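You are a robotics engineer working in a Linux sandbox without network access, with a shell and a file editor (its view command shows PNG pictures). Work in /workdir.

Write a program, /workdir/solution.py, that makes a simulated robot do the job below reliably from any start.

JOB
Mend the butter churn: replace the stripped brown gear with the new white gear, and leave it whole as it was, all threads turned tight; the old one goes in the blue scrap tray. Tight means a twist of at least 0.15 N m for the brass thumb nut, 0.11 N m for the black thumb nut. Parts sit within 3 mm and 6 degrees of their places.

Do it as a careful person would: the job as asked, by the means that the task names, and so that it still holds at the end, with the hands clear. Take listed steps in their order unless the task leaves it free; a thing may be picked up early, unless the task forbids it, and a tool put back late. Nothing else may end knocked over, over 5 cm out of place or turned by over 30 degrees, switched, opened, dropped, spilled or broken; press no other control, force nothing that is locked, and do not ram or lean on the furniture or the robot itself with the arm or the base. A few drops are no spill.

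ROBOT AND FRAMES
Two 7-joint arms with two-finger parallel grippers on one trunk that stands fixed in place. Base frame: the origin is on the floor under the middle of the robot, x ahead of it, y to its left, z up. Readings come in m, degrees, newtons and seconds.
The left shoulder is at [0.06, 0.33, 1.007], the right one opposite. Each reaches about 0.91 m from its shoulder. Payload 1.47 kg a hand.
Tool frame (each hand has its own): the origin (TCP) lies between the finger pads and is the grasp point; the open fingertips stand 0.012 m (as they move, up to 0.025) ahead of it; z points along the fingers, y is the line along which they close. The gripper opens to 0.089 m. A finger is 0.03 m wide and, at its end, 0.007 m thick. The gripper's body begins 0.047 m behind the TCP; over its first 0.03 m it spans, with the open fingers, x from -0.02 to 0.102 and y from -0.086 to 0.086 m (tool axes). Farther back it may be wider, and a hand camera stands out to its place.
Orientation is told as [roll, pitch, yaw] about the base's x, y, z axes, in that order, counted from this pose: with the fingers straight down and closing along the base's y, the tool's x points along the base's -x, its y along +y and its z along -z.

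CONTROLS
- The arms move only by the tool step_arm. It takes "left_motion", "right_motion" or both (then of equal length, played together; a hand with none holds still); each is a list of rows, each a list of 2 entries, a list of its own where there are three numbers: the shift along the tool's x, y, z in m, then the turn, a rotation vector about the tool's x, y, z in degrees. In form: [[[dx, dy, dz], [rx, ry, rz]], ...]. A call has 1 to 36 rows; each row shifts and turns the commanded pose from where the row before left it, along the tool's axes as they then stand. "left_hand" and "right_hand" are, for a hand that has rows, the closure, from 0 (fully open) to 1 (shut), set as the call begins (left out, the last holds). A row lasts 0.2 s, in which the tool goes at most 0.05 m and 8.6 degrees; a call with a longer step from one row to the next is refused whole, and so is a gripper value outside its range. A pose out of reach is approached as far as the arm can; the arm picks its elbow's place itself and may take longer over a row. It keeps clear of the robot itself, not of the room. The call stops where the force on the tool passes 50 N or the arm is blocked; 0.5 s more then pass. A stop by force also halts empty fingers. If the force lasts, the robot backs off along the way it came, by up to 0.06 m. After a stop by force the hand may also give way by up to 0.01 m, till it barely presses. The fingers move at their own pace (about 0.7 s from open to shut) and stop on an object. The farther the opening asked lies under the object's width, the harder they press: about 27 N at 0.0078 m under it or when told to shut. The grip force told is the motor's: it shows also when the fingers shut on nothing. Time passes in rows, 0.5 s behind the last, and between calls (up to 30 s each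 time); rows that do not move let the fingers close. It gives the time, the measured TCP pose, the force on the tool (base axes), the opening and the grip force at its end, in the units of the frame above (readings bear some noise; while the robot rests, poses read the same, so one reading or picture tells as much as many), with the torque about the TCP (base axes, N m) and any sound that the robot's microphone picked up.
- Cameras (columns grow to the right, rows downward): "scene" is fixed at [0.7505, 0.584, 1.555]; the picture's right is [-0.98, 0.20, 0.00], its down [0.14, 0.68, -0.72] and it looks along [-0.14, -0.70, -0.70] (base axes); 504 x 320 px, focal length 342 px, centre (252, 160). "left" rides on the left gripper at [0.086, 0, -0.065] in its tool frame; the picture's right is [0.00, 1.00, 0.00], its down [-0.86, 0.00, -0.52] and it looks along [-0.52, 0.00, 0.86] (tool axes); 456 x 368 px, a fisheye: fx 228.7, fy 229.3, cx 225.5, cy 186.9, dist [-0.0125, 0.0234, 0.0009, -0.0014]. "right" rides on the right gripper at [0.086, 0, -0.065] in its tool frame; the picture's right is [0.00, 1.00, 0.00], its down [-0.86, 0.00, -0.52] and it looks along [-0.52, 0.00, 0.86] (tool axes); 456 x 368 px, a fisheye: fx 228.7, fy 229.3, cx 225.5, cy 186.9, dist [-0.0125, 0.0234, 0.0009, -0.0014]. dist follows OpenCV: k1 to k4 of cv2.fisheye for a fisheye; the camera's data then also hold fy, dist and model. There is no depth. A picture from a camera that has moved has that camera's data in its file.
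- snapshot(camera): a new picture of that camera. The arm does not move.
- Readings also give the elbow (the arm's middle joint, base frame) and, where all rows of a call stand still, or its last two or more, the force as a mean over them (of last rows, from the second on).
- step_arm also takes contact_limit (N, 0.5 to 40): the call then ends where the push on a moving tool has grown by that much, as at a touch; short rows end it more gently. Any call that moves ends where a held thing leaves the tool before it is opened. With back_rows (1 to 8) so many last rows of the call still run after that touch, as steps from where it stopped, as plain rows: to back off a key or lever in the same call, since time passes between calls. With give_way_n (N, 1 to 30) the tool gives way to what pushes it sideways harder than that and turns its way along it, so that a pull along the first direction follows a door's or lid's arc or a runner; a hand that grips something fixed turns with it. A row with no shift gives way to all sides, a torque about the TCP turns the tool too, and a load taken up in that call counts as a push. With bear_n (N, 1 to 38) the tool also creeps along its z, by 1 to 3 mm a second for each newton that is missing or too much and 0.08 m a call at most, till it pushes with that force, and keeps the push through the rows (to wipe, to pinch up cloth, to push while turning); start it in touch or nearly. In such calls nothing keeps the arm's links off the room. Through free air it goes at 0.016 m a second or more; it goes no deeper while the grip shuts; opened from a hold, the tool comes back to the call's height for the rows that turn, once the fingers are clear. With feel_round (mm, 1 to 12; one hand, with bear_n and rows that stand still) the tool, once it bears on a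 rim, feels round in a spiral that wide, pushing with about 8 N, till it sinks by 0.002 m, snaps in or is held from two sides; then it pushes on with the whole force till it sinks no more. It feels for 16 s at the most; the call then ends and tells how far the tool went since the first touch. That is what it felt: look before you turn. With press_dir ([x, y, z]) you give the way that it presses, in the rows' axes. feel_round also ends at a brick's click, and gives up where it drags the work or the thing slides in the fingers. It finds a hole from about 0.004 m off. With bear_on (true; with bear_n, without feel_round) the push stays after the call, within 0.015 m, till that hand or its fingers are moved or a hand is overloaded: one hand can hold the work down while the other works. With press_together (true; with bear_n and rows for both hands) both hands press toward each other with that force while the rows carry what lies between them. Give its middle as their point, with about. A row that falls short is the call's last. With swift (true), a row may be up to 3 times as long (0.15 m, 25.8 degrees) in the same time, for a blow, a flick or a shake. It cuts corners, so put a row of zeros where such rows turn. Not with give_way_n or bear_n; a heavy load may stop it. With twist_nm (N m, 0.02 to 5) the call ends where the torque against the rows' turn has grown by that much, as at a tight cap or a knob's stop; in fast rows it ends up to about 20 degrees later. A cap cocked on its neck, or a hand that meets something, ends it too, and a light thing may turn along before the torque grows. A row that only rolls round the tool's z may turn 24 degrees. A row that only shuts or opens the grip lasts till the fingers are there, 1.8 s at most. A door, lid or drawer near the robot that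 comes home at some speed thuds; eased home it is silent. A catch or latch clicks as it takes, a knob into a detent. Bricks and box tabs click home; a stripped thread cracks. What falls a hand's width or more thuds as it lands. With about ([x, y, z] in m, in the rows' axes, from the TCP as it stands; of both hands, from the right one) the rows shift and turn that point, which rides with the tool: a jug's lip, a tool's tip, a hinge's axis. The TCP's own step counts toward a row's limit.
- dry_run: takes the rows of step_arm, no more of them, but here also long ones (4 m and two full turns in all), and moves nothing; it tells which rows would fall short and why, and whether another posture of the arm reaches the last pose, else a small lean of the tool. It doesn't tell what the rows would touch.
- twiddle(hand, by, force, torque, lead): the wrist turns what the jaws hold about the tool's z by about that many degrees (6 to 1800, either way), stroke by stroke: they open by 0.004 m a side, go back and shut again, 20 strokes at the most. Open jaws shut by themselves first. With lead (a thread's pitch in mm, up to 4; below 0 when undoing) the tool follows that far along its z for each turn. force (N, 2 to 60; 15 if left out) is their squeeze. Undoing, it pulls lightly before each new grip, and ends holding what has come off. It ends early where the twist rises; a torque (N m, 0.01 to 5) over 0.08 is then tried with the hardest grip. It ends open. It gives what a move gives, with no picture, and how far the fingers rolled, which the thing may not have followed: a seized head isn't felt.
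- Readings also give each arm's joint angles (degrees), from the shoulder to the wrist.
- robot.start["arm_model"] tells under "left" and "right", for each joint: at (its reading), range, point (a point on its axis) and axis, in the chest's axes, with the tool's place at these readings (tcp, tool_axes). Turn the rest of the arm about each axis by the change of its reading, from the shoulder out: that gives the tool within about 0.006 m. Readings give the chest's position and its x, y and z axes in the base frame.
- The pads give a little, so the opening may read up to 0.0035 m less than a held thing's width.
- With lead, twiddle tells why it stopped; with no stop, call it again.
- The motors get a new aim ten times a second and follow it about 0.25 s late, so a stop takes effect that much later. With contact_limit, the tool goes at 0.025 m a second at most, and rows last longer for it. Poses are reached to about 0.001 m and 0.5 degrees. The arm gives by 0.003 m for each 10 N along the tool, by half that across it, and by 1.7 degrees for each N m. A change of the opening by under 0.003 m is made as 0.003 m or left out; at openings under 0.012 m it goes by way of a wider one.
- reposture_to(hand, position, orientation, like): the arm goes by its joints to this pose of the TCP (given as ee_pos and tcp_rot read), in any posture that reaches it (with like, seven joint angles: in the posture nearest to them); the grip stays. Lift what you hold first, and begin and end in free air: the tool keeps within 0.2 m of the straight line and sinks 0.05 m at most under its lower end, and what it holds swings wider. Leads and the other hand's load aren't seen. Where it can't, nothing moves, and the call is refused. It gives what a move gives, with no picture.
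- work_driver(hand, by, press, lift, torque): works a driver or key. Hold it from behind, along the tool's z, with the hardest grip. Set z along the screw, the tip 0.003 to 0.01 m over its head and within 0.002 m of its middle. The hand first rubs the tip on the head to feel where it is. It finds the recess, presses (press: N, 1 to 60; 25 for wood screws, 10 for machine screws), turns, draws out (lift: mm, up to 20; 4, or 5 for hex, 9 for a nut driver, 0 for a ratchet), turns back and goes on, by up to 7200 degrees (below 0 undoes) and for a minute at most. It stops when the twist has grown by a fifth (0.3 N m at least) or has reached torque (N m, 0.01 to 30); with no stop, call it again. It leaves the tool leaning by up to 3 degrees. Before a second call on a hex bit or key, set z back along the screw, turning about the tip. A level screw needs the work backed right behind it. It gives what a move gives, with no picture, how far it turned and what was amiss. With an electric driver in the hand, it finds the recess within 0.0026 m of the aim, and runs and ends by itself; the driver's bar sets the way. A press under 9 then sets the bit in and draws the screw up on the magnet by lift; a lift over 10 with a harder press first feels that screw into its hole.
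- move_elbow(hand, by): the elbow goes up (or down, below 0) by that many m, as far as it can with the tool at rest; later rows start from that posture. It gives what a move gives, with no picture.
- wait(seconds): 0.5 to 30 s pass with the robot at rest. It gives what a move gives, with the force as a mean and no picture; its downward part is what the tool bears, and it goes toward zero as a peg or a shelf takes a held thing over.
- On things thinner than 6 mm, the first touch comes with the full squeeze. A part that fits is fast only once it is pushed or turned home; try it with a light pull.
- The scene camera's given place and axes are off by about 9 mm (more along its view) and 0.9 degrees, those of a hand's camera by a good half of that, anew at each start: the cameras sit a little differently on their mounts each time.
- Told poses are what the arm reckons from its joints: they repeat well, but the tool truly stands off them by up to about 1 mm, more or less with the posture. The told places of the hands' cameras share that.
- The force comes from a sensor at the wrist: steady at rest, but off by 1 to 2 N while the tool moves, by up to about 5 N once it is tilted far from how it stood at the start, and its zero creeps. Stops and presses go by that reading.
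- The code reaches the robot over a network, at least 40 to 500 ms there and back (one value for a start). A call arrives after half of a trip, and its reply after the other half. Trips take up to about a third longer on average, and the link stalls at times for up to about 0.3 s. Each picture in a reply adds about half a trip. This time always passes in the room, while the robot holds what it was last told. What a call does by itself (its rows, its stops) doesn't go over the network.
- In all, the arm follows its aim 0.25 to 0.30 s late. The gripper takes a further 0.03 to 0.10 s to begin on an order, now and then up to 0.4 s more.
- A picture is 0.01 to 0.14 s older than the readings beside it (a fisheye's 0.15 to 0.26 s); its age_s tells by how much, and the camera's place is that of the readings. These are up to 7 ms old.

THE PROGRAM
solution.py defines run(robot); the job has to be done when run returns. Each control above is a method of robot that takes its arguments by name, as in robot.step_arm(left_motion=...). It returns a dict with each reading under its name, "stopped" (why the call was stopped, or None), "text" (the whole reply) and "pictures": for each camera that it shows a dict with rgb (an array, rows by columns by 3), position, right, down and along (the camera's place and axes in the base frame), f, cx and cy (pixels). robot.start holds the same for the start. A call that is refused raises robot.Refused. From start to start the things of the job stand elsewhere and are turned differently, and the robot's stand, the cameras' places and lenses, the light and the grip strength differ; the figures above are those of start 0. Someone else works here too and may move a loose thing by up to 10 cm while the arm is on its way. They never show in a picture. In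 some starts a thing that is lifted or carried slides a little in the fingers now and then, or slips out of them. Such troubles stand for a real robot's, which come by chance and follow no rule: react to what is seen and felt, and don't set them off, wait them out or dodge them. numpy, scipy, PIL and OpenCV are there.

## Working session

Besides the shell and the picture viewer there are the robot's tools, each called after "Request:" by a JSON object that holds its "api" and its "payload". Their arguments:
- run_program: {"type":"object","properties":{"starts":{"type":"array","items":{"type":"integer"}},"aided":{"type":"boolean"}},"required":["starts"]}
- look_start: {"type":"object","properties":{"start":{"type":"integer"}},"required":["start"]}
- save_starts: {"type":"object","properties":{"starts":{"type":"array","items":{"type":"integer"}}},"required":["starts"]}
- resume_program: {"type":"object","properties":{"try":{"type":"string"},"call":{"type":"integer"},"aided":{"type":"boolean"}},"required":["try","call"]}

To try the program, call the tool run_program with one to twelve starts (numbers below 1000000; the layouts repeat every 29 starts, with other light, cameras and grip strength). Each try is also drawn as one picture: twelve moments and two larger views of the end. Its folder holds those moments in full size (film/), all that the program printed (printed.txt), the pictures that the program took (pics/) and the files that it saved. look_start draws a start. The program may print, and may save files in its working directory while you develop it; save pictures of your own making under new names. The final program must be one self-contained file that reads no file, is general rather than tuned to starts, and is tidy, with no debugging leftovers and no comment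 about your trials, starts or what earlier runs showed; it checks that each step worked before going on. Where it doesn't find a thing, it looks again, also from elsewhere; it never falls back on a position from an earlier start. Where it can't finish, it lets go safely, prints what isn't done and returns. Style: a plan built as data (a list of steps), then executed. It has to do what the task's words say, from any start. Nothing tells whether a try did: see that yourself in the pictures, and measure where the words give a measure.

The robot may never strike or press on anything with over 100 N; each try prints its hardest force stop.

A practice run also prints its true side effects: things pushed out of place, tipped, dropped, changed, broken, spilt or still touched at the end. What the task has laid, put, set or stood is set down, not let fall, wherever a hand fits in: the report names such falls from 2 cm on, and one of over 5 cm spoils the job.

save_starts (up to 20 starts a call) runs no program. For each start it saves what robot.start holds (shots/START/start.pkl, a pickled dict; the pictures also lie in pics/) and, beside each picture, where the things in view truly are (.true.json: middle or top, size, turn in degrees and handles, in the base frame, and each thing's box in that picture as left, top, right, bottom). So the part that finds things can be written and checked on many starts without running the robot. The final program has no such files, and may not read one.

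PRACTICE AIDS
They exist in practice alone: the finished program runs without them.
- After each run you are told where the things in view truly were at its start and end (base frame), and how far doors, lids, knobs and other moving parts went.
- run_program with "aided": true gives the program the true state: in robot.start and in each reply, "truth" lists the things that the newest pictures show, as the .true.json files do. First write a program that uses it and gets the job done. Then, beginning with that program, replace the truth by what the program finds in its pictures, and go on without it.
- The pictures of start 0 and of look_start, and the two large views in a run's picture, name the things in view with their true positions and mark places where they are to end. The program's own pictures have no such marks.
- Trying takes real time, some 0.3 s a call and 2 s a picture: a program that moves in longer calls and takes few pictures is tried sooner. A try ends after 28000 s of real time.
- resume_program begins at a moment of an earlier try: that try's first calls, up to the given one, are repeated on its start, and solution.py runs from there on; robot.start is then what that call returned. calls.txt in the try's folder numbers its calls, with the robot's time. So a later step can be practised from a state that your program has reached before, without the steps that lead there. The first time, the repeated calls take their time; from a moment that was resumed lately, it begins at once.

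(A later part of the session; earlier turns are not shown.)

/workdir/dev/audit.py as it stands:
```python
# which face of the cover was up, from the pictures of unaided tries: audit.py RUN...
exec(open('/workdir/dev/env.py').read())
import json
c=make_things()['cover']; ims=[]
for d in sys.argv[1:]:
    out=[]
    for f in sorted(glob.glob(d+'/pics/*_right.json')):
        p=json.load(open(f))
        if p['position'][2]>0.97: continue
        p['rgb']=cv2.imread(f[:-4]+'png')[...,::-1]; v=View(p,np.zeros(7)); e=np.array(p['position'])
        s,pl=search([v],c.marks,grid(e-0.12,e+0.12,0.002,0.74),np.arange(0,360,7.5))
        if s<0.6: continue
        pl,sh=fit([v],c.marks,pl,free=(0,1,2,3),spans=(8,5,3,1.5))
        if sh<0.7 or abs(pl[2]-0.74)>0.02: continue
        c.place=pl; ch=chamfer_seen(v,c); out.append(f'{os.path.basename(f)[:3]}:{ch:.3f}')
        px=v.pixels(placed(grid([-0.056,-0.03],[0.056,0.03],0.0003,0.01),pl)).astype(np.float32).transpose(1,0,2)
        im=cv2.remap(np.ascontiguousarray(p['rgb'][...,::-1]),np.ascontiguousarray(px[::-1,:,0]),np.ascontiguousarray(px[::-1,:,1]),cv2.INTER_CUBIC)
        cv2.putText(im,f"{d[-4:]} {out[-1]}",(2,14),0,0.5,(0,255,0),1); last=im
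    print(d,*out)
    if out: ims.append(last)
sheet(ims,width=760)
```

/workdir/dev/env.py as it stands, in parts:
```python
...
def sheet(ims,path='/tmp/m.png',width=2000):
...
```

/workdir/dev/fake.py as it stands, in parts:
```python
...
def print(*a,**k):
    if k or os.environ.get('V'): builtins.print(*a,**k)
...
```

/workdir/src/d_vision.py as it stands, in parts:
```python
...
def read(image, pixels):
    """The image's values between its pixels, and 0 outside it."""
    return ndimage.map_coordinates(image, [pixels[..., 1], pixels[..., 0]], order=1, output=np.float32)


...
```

Request:
{"api": "run_program", "payload": {"starts": [1048,1049,1050,1051,1052,1053,1054,1055,1056,1057,1058,1059]}}

```text
start 1048: the program ran to its end; ended at 1064 s after 457 calls; force stops 0; side effects: none; picture: runs/072_start1048/film.png
truly, at the start (base frame, m): butter churn middle [0.669, -0.22, 0.855], turned -89.0 degrees; new white gear middle [0.802, 0.001, 0.77], turned -166.0 degrees; gear cover middle [0.669, -0.26, 0.917], turned -89.0 degrees; churn crank middle [0.669, -0.316, 0.963], turned -89.0 degrees; brass thumb nut middle [0.669, -0.222, 0.929], turned -89.0 degrees; black thumb nut middle [0.669, -0.285, 0.969], turned -89.0 degrees; stripped brown gear middle [0.669, -0.285, 0.93], turned -89.0 degrees; churn scrap top [0.706, 0.305, 0.744], turned -90.0 degrees
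truly, at the end (base frame, m): butter churn middle [0.668, -0.22, 0.855], turned -89.0 degrees; new white gear middle [0.669, -0.284, 0.93], turned 90.0 degrees; gear cover middle [0.669, -0.258, 0.917], turned -89.0 degrees; churn crank middle [0.67, -0.316, 0.963], turned -90.0 degrees; brass thumb nut middle [0.668, -0.221, 0.929], turned 121.0 degrees; black thumb nut middle [0.669, -0.284, 0.969], turned -168.0 degrees; stripped brown gear middle [0.706, 0.304, 0.774], turned 25.0 degrees; churn scrap top [0.706, 0.305, 0.744], turned -90.0 degrees
truly, parts that move: wheelie bin lid turns from 0 (shut) to 110 (open) degrees: -0 at the start, -0 to -0 on the way, -0 at the end
The churn is mended.

start 1049: the program ran to its end; ended at 1032 s after 431 calls; force stops 0; side effects: none; picture: runs/072_start1049/film.png
truly, at the start (base frame, m): butter churn middle [0.688, -0.192, 0.855], turned -127.0 degrees; new white gear middle [0.849, -0.252, 0.77], turned -127.0 degrees; gear cover middle [0.664, -0.224, 0.917], turned -127.0 degrees; churn crank middle [0.631, -0.269, 0.963], turned -127.0 degrees; brass thumb nut middle [0.687, -0.194, 0.929], turned -127.0 degrees; black thumb nut middle [0.65, -0.244, 0.969], turned -127.0 degrees; stripped brown gear middle [0.649, -0.244, 0.93], turned -127.0 degrees; churn scrap top [0.74, 0.19, 0.744], turned -98.0 degrees
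truly, at the end (base frame, m): butter churn middle [0.688, -0.192, 0.855], turned -128.0 degrees; new white gear middle [0.649, -0.243, 0.93], turned -132.0 degrees; gear cover middle [0.664, -0.223, 0.917], turned -129.0 degrees; churn crank middle [0.629, -0.267, 0.963], turned -132.0 degrees; black thumb nut middle [0.649, -0.243, 0.969], turned 156.0 degrees; stripped brown gear middle [0.74, 0.189, 0.774], turned -16.0 degrees; churn scrap top [0.74, 0.19, 0.744], turned -98.0 degrees
truly, parts that move: wheelie bin lid turns from 0 (shut) to 110 (open) degrees: -0 at the start, -0 to -0 on the way, -0 at the end
The churn is mended.

start 1050: the program ran to its end; ended at 1032 s after 423 calls; force stops 0; side effects: none; picture: runs/072_start1050/film.png
truly, at the start (base frame, m): butter churn middle [0.699, -0.197, 0.855], turned -87.0 degrees; new white gear middle [0.675, 0.094, 0.77], turned -60.0 degrees; gear cover middle [0.701, -0.236, 0.917], turned -87.0 degrees; churn crank middle [0.704, -0.292, 0.963], turned -87.0 degrees; brass thumb nut middle [0.699, -0.198, 0.929], turned -87.0 degrees; black thumb nut middle [0.703, -0.261, 0.969], turned -87.0 degrees; stripped brown gear middle [0.703, -0.261, 0.93], turned -87.0 degrees; churn scrap top [0.752, 0.402, 0.744], turned -91.0 degrees
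truly, at the end (base frame, m): butter churn middle [0.701, -0.195, 0.855], turned -90.0 degrees; new white gear middle [0.701, -0.259, 0.93], turned -92.0 degrees; gear cover middle [0.701, -0.235, 0.917], turned -90.0 degrees; churn crank middle [0.7, -0.291, 0.963], turned -92.0 degrees; brass thumb nut middle [0.701, -0.196, 0.929], turned -89.0 degrees; black thumb nut middle [0.7, -0.259, 0.969], turned 173.0 degrees; stripped brown gear middle [0.752, 0.401, 0.774], turned 29.0 degrees; churn scrap top [0.752, 0.402, 0.744], turned -91.0 degrees
truly, parts that move: wheelie bin lid turns from 0 (shut) to 110 (open) degrees: -0 at the start, -0 to -0 on the way, -0 at the end
Trouble at 'screw on the black nut': the right hand has missed the black nut
The churn is mended.

start 1051: the program ran to its end; ended at 1104 s after 507 calls; force stops 0; side effects: none; picture: runs/072_start1051/film.png
truly, at the start (base frame, m): butter churn middle [0.682, -0.209, 0.855], turned -72.0 degrees; new white gear middle [0.868, -0.075, 0.77], turned 40.0 degrees; gear cover middle [0.694, -0.246, 0.917], turned -72.0 degrees; churn crank middle [0.712, -0.3, 0.963], turned -72.0 degrees; brass thumb nut middle [0.682, -0.21, 0.929], turned -72.0 degrees; black thumb nut middle [0.702, -0.27, 0.969], turned -72.0 degrees; stripped brown gear middle [0.702, -0.27, 0.93], turned -72.0 degrees; churn scrap top [0.679, 0.186, 0.744], turned -117.0 degrees
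truly, at the end (base frame, m): butter churn middle [0.681, -0.208, 0.855], turned -72.0 degrees; new white gear middle [0.702, -0.269, 0.93], turned -71.0 degrees; gear cover middle [0.694, -0.245, 0.917], turned -71.0 degrees; churn crank middle [0.712, -0.299, 0.963], turned -71.0 degrees; brass thumb nut middle [0.682, -0.209, 0.929], turned -73.0 degrees; black thumb nut middle [0.598, -0.406, 0.752], turned 101.0 degrees; stripped brown gear middle [0.679, 0.186, 0.774], turned -34.0 degrees; churn scrap top [0.679, 0.186, 0.744], turned -117.0 degrees
Trouble at 'take off the cover': the cover has slipped out of the right hand
Trouble at 'fit the cover': the cover has slipped out of the right hand
Trouble at 'fit the cover': the cover can't be brought where it has to go
Trouble at 'screw on the black nut': the right hand has missed the black nut
Trouble at 'screw on the black nut': the right hand has missed the black nut
Trouble at 'screw on the black nut': the right hand has missed the black nut
Trouble at 'screw on the black nut': the right hand has missed the black nut
Trouble at 'screw on the black nut': the right hand has missed the black nut
Trouble at 'screw on the black nut': the right hand has missed the black nut
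Trouble at 'screw on the black nut': the right hand has missed the black nut
Trouble at 'screw on the black nut': the right hand has missed the black nut
Not done: screw on the black nut; stand the churn where it stood; point the crank as it was; take the hands away

start 1052: the program ran to its end; ended at 1089 s after 460 calls; force stops 0; side effects: none; picture: runs/072_start1052/film.png
truly, at the start (base frame, m): butter churn middle [0.64, -0.103, 0.855], turned -49.0 degrees; new white gear middle [0.768, 0.092, 0.77], turned 35.0 degrees; gear cover middle [0.666, -0.133, 0.917], turned -49.0 degrees; churn crank middle [0.703, -0.176, 0.963], turned -49.0 degrees; brass thumb nut middle [0.641, -0.105, 0.929], turned -49.0 degrees; black thumb nut middle [0.682, -0.152, 0.969], turned -49.0 degrees; stripped brown gear middle [0.682, -0.152, 0.93], turned -49.0 degrees; churn scrap top [0.767, 0.219, 0.744], turned 175.0 degrees
truly, at the end (base frame, m): butter churn middle [0.639, -0.103, 0.855], turned -51.0 degrees; new white gear middle [0.681, -0.153, 0.93], turned 38.0 degrees; gear cover middle [0.665, -0.134, 0.917], turned -51.0 degrees; churn crank middle [0.7, -0.177, 0.963], turned -52.0 degrees; brass thumb nut middle [0.64, -0.104, 0.929], turned -44.0 degrees; black thumb nut middle [0.68, -0.153, 0.969], turned 47.0 degrees; stripped brown gear middle [0.766, 0.218, 0.774], turned -86.0 degrees; churn scrap top [0.767, 0.219, 0.744], turned 175.0 degrees
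Trouble at 'fit the cover': the cover has slipped out of the right hand
The churn is mended.

start 1053: the program ran to its end; ended at 1154 s after 472 calls; force stops 0; side effects: none; picture: runs/072_start1053/film.png
truly, at the start (base frame, m): butter churn middle [0.69, -0.202, 0.855], turned -102.0 degrees; new white gear middle [0.784, 0.1, 0.77], turned -91.0 degrees; gear cover middle [0.682, -0.241, 0.917], turned -102.0 degrees; churn crank middle [0.67, -0.296, 0.963], turned -102.0 degrees; brass thumb nut middle [0.69, -0.204, 0.929], turned -102.0 degrees; black thumb nut middle [0.677, -0.265, 0.969], turned -102.0 degrees; stripped brown gear middle [0.677, -0.265, 0.93], turned -102.0 degrees; churn scrap top [0.71, 0.285, 0.744], turned -95.0 degrees
truly, at the end (base frame, m): butter churn middle [0.693, -0.2, 0.855], turned -104.0 degrees; new white gear middle [0.677, -0.262, 0.93], turned -106.0 degrees; gear cover middle [0.683, -0.238, 0.917], turned -104.0 degrees; churn crank middle [0.669, -0.293, 0.963], turned -106.0 degrees; brass thumb nut middle [0.692, -0.201, 0.929], turned 91.0 degrees; black thumb nut middle [0.676, -0.262, 0.969], turned -179.0 degrees; stripped brown gear middle [0.711, 0.284, 0.774], turned -110.0 degrees; churn scrap top [0.71, 0.285, 0.744], turned -95.0 degrees
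Trouble at 'fit the white gear': the left hand has missed the white gear
The churn is mended.

start 1054: the program ran to its end; ended at 1176 s after 457 calls; force stops 0; side effects: none; picture: runs/072_start1054/film.png
truly, at the start (base frame, m): butter churn middle [0.67, -0.117, 0.855], turned -84.0 degrees; new white gear middle [0.612, 0.147, 0.77], turned -83.0 degrees; gear cover middle [0.674, -0.157, 0.917], turned -84.0 degrees; churn crank middle [0.679, -0.213, 0.963], turned -84.0 degrees; brass thumb nut middle [0.67, -0.119, 0.929], turned -84.0 degrees; black thumb nut middle [0.676, -0.181, 0.969], turned -84.0 degrees; stripped brown gear middle [0.676, -0.181, 0.93], turned -84.0 degrees; churn scrap top [0.822, 0.266, 0.744], turned -96.0 degrees
truly, at the end (base frame, m): butter churn middle [0.669, -0.118, 0.855], turned -84.0 degrees; new white gear middle [0.676, -0.182, 0.93], turned -174.0 degrees; gear cover middle [0.674, -0.158, 0.917], turned -83.0 degrees; churn crank middle [0.68, -0.213, 0.963], turned -84.0 degrees; brass thumb nut middle [0.67, -0.119, 0.929], turned 159.0 degrees; black thumb nut middle [0.676, -0.182, 0.969], turned 17.0 degrees; stripped brown gear middle [0.822, 0.266, 0.774], turned -24.0 degrees; churn scrap top [0.822, 0.266, 0.744], turned -96.0 degrees
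The churn is mended.

start 1055: the program ran to its end; ended at 1103 s after 428 calls; force stops 0; side effects: none; picture: runs/072_start1055/film.png
truly, at the start (base frame, m): butter churn middle [0.605, -0.101, 0.855], turned -87.0 degrees; new white gear middle [0.731, -0.204, 0.77], turned 178.0 degrees; gear cover middle [0.607, -0.141, 0.917], turned -87.0 degrees; churn crank middle [0.61, -0.197, 0.963], turned -87.0 degrees; brass thumb nut middle [0.605, -0.103, 0.929], turned -87.0 degrees; black thumb nut middle [0.608, -0.166, 0.969], turned -87.0 degrees; stripped brown gear middle [0.608, -0.166, 0.93], turned -87.0 degrees; churn scrap top [0.602, 0.198, 0.744], turned -85.0 degrees
truly, at the end (base frame, m): butter churn middle [0.606, -0.102, 0.855], turned -88.0 degrees; new white gear middle [0.609, -0.166, 0.93], turned -90.0 degrees; gear cover middle [0.608, -0.142, 0.917], turned -88.0 degrees; churn crank middle [0.61, -0.198, 0.963], turned -90.0 degrees; brass thumb nut middle [0.606, -0.104, 0.929], turned 109.0 degrees; black thumb nut middle [0.609, -0.167, 0.969], turned -171.0 degrees; stripped brown gear middle [0.603, 0.198, 0.774], turned -27.0 degrees; churn scrap top [0.602, 0.198, 0.744], turned -85.0 degrees; blue scrap tray middle [0.602, 0.198, 0.751], turned -85.0 degrees
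Trouble at 'screw on the brass nut': the brass nut has slipped out of the right hand
The churn is mended.

start 1056: the program ran to its end; ended at 1025 s after 445 calls; force stops 0; side effects: none; picture: runs/072_start1056/film.png
truly, at the start (base frame, m): butter churn middle [0.696, -0.318, 0.855], turned -98.0 degrees; new white gear middle [0.72, 0.01, 0.77], turned 23.0 degrees; gear cover middle [0.691, -0.357, 0.917], turned -98.0 degrees; churn crank middle [0.683, -0.413, 0.963], turned -98.0 degrees; brass thumb nut middle [0.696, -0.32, 0.929], turned -98.0 degrees; black thumb nut middle [0.688, -0.382, 0.969], turned -98.0 degrees; stripped brown gear middle [0.688, -0.382, 0.93], turned -98.0 degrees; churn scrap top [0.762, 0.192, 0.744], turned -104.0 degrees
truly, at the end (base frame, m): butter churn middle [0.698, -0.317, 0.855], turned -101.0 degrees; new white gear middle [0.686, -0.381, 0.93], turned -14.0 degrees; gear cover middle [0.691, -0.356, 0.917], turned -101.0 degrees; churn crank middle [0.679, -0.411, 0.963], turned -104.0 degrees; brass thumb nut middle [0.697, -0.319, 0.929], turned 167.0 degrees; black thumb nut middle [0.685, -0.381, 0.969], turned -14.0 degrees; stripped brown gear middle [0.763, 0.192, 0.774], turned 15.0 degrees; churn scrap top [0.762, 0.192, 0.744], turned -104.0 degrees
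truly, parts that move: wheelie bin lid turns from 0 (shut) to 110 (open) degrees: -0 at the start, -0 to -0 on the way, -0 at the end
The churn is mended.

start 1057: the program ran to its end; ended at 1087 s after 430 calls; force stops 0; side effects: none; picture: runs/072_start1057/film.png
truly, at the start (base frame, m): butter churn middle [0.66, -0.048, 0.855], turned -73.0 degrees; new white gear middle [0.623, -0.21, 0.77], turned -142.0 degrees; gear cover middle [0.672, -0.086, 0.917], turned -73.0 degrees; churn crank middle [0.688, -0.14, 0.963], turned -73.0 degrees; brass thumb nut middle [0.661, -0.05, 0.929], turned -73.0 degrees; black thumb nut middle [0.679, -0.11, 0.969], turned -73.0 degrees; stripped brown gear middle [0.679, -0.11, 0.93], turned -73.0 degrees; churn scrap top [0.812, 0.171, 0.744], turned -108.0 degrees
truly, at the end (base frame, m): butter churn middle [0.66, -0.048, 0.855], turned -74.0 degrees; new white gear middle [0.678, -0.11, 0.93], turned -77.0 degrees; gear cover middle [0.671, -0.086, 0.917], turned -75.0 degrees; churn crank middle [0.686, -0.14, 0.963], turned -77.0 degrees; brass thumb nut middle [0.66, -0.049, 0.929], turned 12.0 degrees; black thumb nut middle [0.677, -0.11, 0.969], turned -152.0 degrees; stripped brown gear middle [0.812, 0.17, 0.774], turned 9.0 degrees; churn scrap top [0.812, 0.171, 0.744], turned -108.0 degrees
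truly, parts that move: wheelie bin lid turns from 0 (shut) to 110 (open) degrees: -0 at the start, -0 to -0 on the way, -0 at the end
Trouble at 'fit the cover': the cover has slipped out of the right hand
The churn is mended.

start 1058: the program ran to its end; ended at 924 s after 410 calls; force stops 0; side effects: none; picture: runs/072_start1058/film.png
truly, at the start (base frame, m): butter churn middle [0.693, -0.165, 0.855], turned -134.0 degrees; new white gear middle [0.59, -0.391, 0.77], turned -30.0 degrees; gear cover middle [0.665, -0.194, 0.917], turned -134.0 degrees; churn crank middle [0.626, -0.234, 0.963], turned -134.0 degrees; brass thumb nut middle [0.692, -0.166, 0.929], turned -134.0 degrees; black thumb nut middle [0.648, -0.212, 0.969], turned -134.0 degrees; stripped brown gear middle [0.648, -0.212, 0.93], turned -134.0 degrees; churn scrap top [0.629, 0.104, 0.744], turned -122.0 degrees
truly, at the end (base frame, m): butter churn middle [0.693, -0.164, 0.855], turned -134.0 degrees; new white gear middle [0.649, -0.211, 0.93], turned -46.0 degrees; gear cover middle [0.666, -0.192, 0.917], turned -134.0 degrees; churn crank middle [0.626, -0.233, 0.963], turned -136.0 degrees; brass thumb nut middle [0.692, -0.165, 0.929], turned -130.0 degrees; black thumb nut middle [0.648, -0.21, 0.969], turned 141.0 degrees; stripped brown gear middle [0.631, 0.104, 0.774], turned -108.0 degrees; churn scrap top [0.629, 0.104, 0.744], turned -122.0 degrees
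The churn is mended.

start 1059: the program ran to its end; ended at 698 s after 275 calls; force stops 0; side effects: none; picture: runs/072_start1059/film.png
truly, at the start (base frame, m): butter churn middle [0.644, -0.141, 0.855], turned -76.0 degrees; new white gear middle [0.671, 0.094, 0.77], turned -156.0 degrees; gear cover middle [0.654, -0.179, 0.917], turned -76.0 degrees; churn crank middle [0.668, -0.234, 0.963], turned -76.0 degrees; brass thumb nut middle [0.645, -0.142, 0.929], turned -76.0 degrees; black thumb nut middle [0.66, -0.203, 0.969], turned -76.0 degrees; stripped brown gear middle [0.66, -0.203, 0.93], turned -76.0 degrees; churn scrap top [0.646, 0.209, 0.744], turned -79.0 degrees
truly, at the end (base frame, m): butter churn middle [0.645, -0.14, 0.855], turned -76.0 degrees; new white gear middle [0.661, -0.203, 0.93], turned 169.0 degrees; gear cover middle [0.681, -0.275, 0.745], turned -129.0 degrees; brass thumb nut middle [0.582, -0.417, 0.747], turned 89.0 degrees; black thumb nut middle [0.567, -0.34, 0.748], turned 135.0 degrees; stripped brown gear middle [0.646, 0.208, 0.774], turned -33.0 degrees; churn scrap top [0.646, 0.209, 0.744], turned -79.0 degrees; butter churn leaflet middle [0.948, -0.085, 0.873], turned -106.0 degrees
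Trouble at 'take off the cover': the cover has slipped out of the right hand
Trouble at 'fit the cover': the cover has slipped out of the right hand
Trouble at 'fit the cover': the right hand was stopped: stopped in row 6 (right hand): the arm was blocked (forearm on something outside); the commanded pose is now the measured one
Trouble at 'fit the cover': the right hand was stopped: stopped in row 3 (right hand): the arm was blocked; the commanded pose is now the measured one
Trouble at 'fit the cover': the right hand was stopped: stopped in row 6 (right hand): the arm was blocked (forearm on something outside); the commanded pose is now the measured one
Trouble at 'fit the cover': the right hand was stopped: stopped in row 6 (right hand): the arm was blocked (forearm on something outside); the commanded pose is now the measured one
Trouble at 'fit the cover': the right hand was stopped: stopped in row 4 (right hand): the arm was blocked (forearm on something outside); the commanded pose is now the measured one
Trouble at 'fit the cover': the right hand was stopped: stopped in row 5 (right hand): the arm was blocked (forearm on something outside); the commanded pose is now the measured one
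Trouble at 'fit the cover': the right hand was stopped: stopped in row 3 (right hand): the arm was blocked (forearm on something outside); the commanded pose is now the measured one
Trouble at 'take the hands away': the right hand has no clear way
Not done: fit the cover; screw on the brass nut; fit the crank; screw on the black nut; stand the churn where it stood; point the crank as it was; take the hands away
```

```bash
cd /workdir; ls runs/072_start1059; sed -n '225,275p' runs/072_start1059/calls.txt | cut -c1-260; grep -v "^    " /tmp/move_after.txt | cut -c1-200; cat /tmp/byjar_after.txt | tail -5 | cut -c1-200
```

```text
calls.txt
film
film.png
pics
printed.txt
solution.py
225 590.6 s snapshot
226 594.3 s step_arm
227 594.9 s snapshot
228 602.1 s step_arm
229 602.5 s snapshot
230 608.4 s step_arm
231 608.8 s snapshot
232 613.4 s step_arm
233 613.8 s snapshot
234 619.5 s step_arm
235 619.9 s snapshot
236 623.2 s step_arm
237 625.5 s step_arm
238 627.6 s step_arm
239 629.1 s step_arm
240 633.0 s step_arm
241 634.7 s step_arm
242 637.0 s step_arm
243 639.6 s step_arm
244 640.0 s snapshot
245 642.6 s step_arm
246 645.8 s step_arm
247 648.5 s step_arm
248 651.1 s step_arm
249 653.1 s step_arm
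250 654.6 s step_arm
251 656.1 s step_arm
252 657.5 s step_arm
253 659.1 s step_arm
254 660.4 s step_arm
255 663.0 s step_arm
256 665.0 s step_arm
257 666.5 s step_arm
258 668.0 s step_arm
259 669.4 s step_arm
260 671.9 s step_arm
261 673.8 s step_arm
262 675.3 s step_arm
263 676.9 s step_arm
264 678.2 s step_arm
265 681.0 s step_arm
266 682.6 s step_arm
267 684.1 s step_arm
268 685.6 s step_arm
269 687.0 s step_arm
270 689.7 s step_arm
271 691.4 s step_arm
272 692.8 s step_arm
273 694.3 s step_arm
274 695.8 s step_arm
275 697.9 s step_arm
black nut 0 of 58
brass nut 0 of 58
brown gear 0 of 51
cover 0 of 58
crank 0 of 58
white gear 0 of 58
crank 0 of 58
```

View /workdir/runs/072_start1059/film.png

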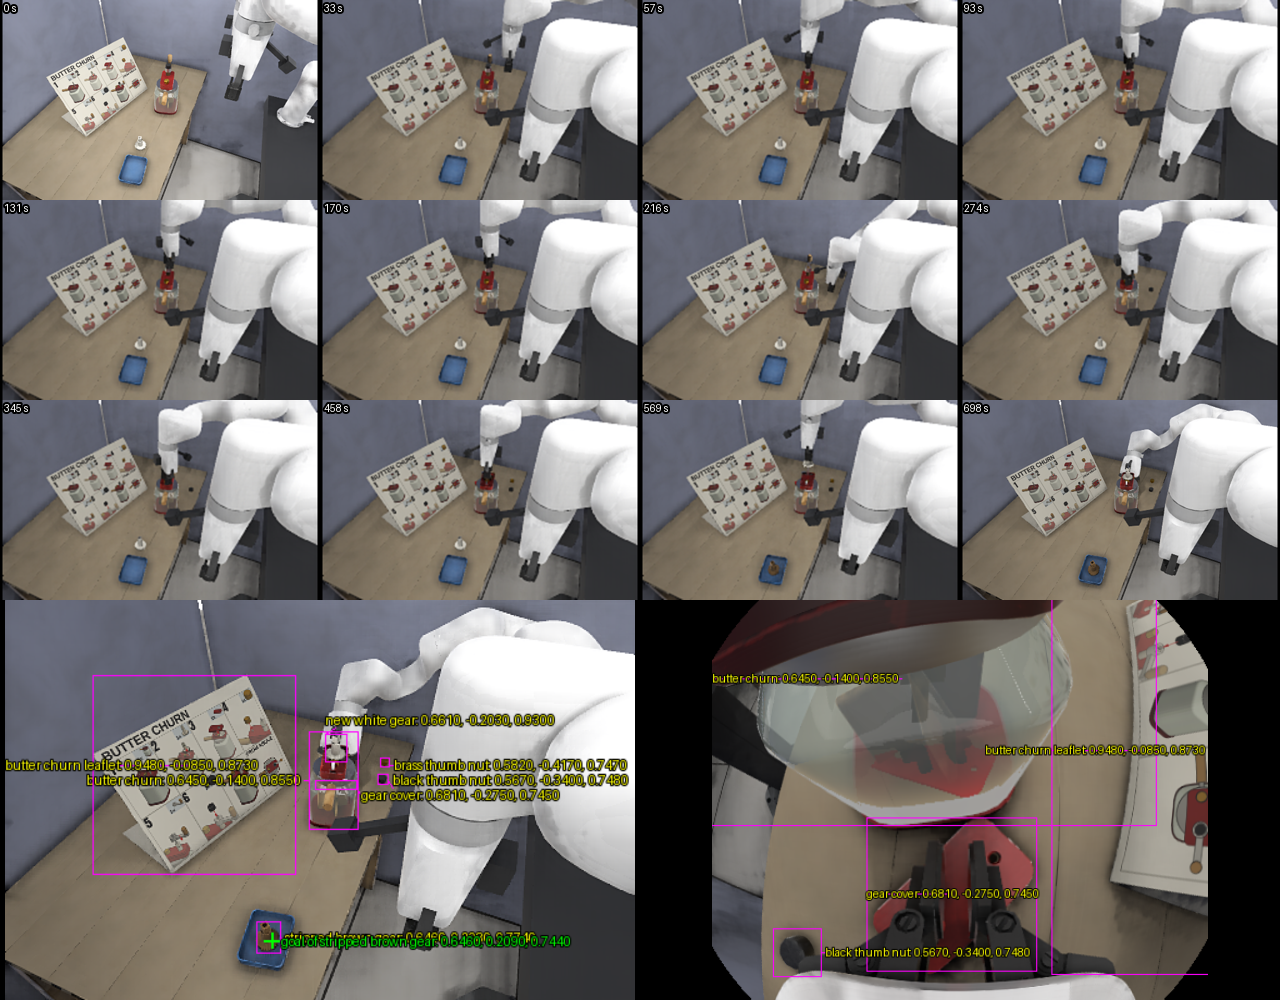

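```bash
cd /workdir && cat > /tmp/p51.py <<'E'
exec(open('/workdir/dev/env.py').read())
import json
d=sys.argv[1]; lo,hi=int(sys.argv[2]),int(sys.argv[3]); ims=[]
for f in sorted(glob.glob(d+'/pics/*_right.json')):
    n=int(os.path.basename(f)[:3])
    if lo<=n<=hi:
        p=json.load(open(f)); im=cv2.imread(f[:-4]+'png'); im=cv2.resize(im,None,fx=0.56,fy=0.56,interpolation=cv2.INTER_AREA)
        cv2.putText(im,f"{n} {np.round(p['position'],2)}",(2,14),0,0.45,(0,255,0),1); ims.append(im)
print(len(ims)); sheet(ims,width=1290)
E
ls runs/072_start1051/pics | grep right.png | tr -d '_right.png' | tr '\n' ' '; python3 /tmp/p51.py runs/072_start1051 190 345
```

```text
000 005 007 010 013 015 018 020 028 031 107 119 188 197 208 244 252 255 267 269 286 288 296 298 300 310 312 314 316 323 325 331 333 335 337 340 342 358 360 437 448 450 488 490 497 499 506 508 516 518 525 527 534 536 543 545 553 555 24
```

View /tmp/m.png

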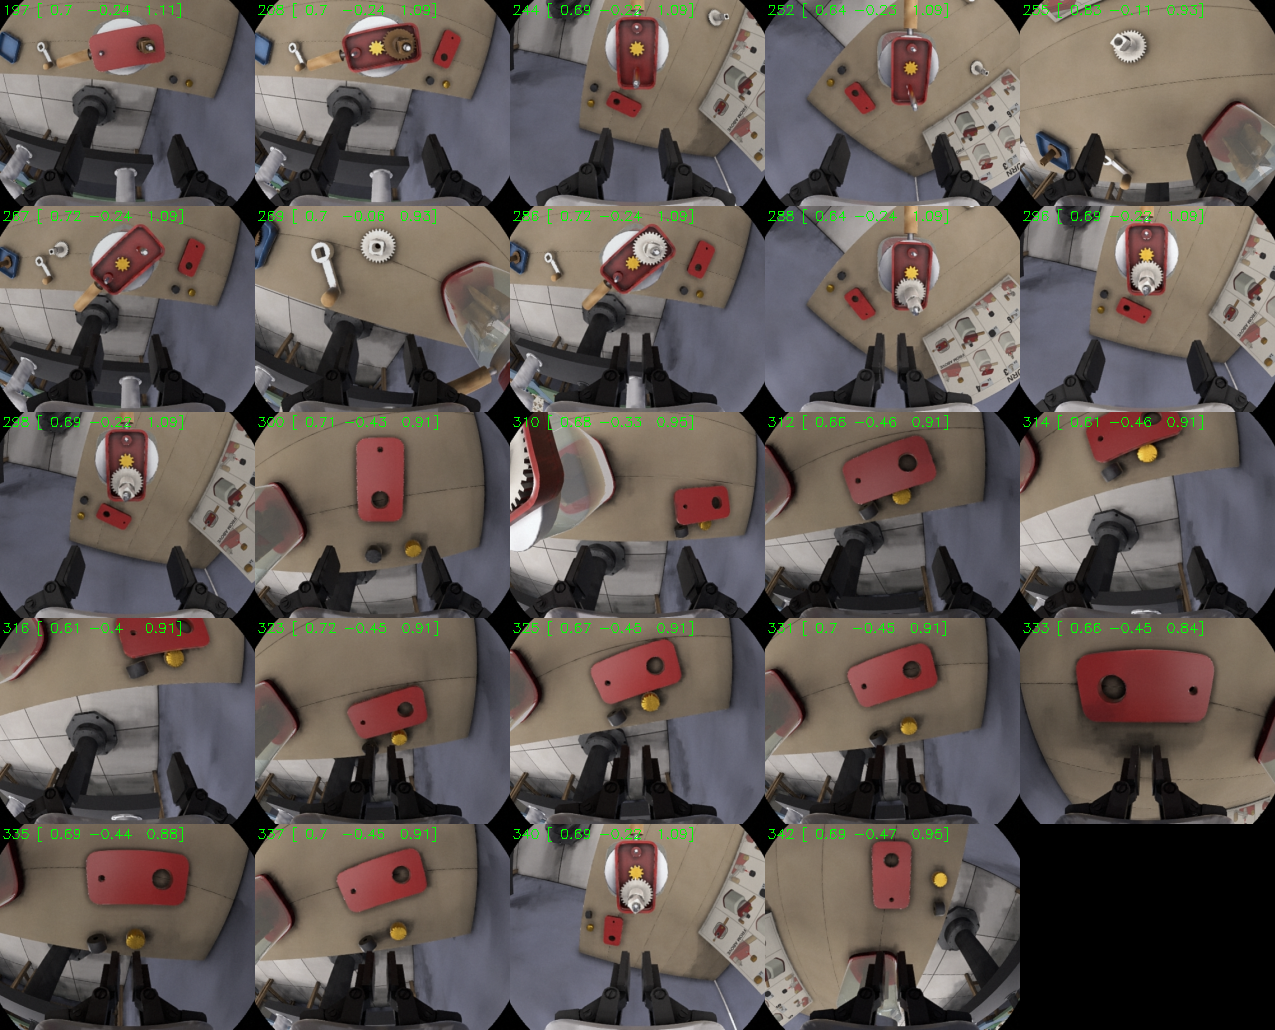

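```bash
cd /workdir; python3 dev/audit.py runs/072_start1052 runs/072_start1057; wc -l src/*.py
```

```text
runs/072_start1052 279:0.001 288:0.004 292:0.001 302:0.016 305:0.001 307:0.001 310:0.001 314:0.001
runs/072_start1057 261:0.001 270:0.001 272:0.018 276:0.002 278:0.005 280:0.002 285:0.001
  126 src/a_head.py
  139 src/b_things.py
  256 src/c_hand.py
  200 src/d_vision.py
  184 src/e_room.py
  192 src/f_eyes.py
  745 src/g_job.py
   45 src/h_run.py
 1887 total
```

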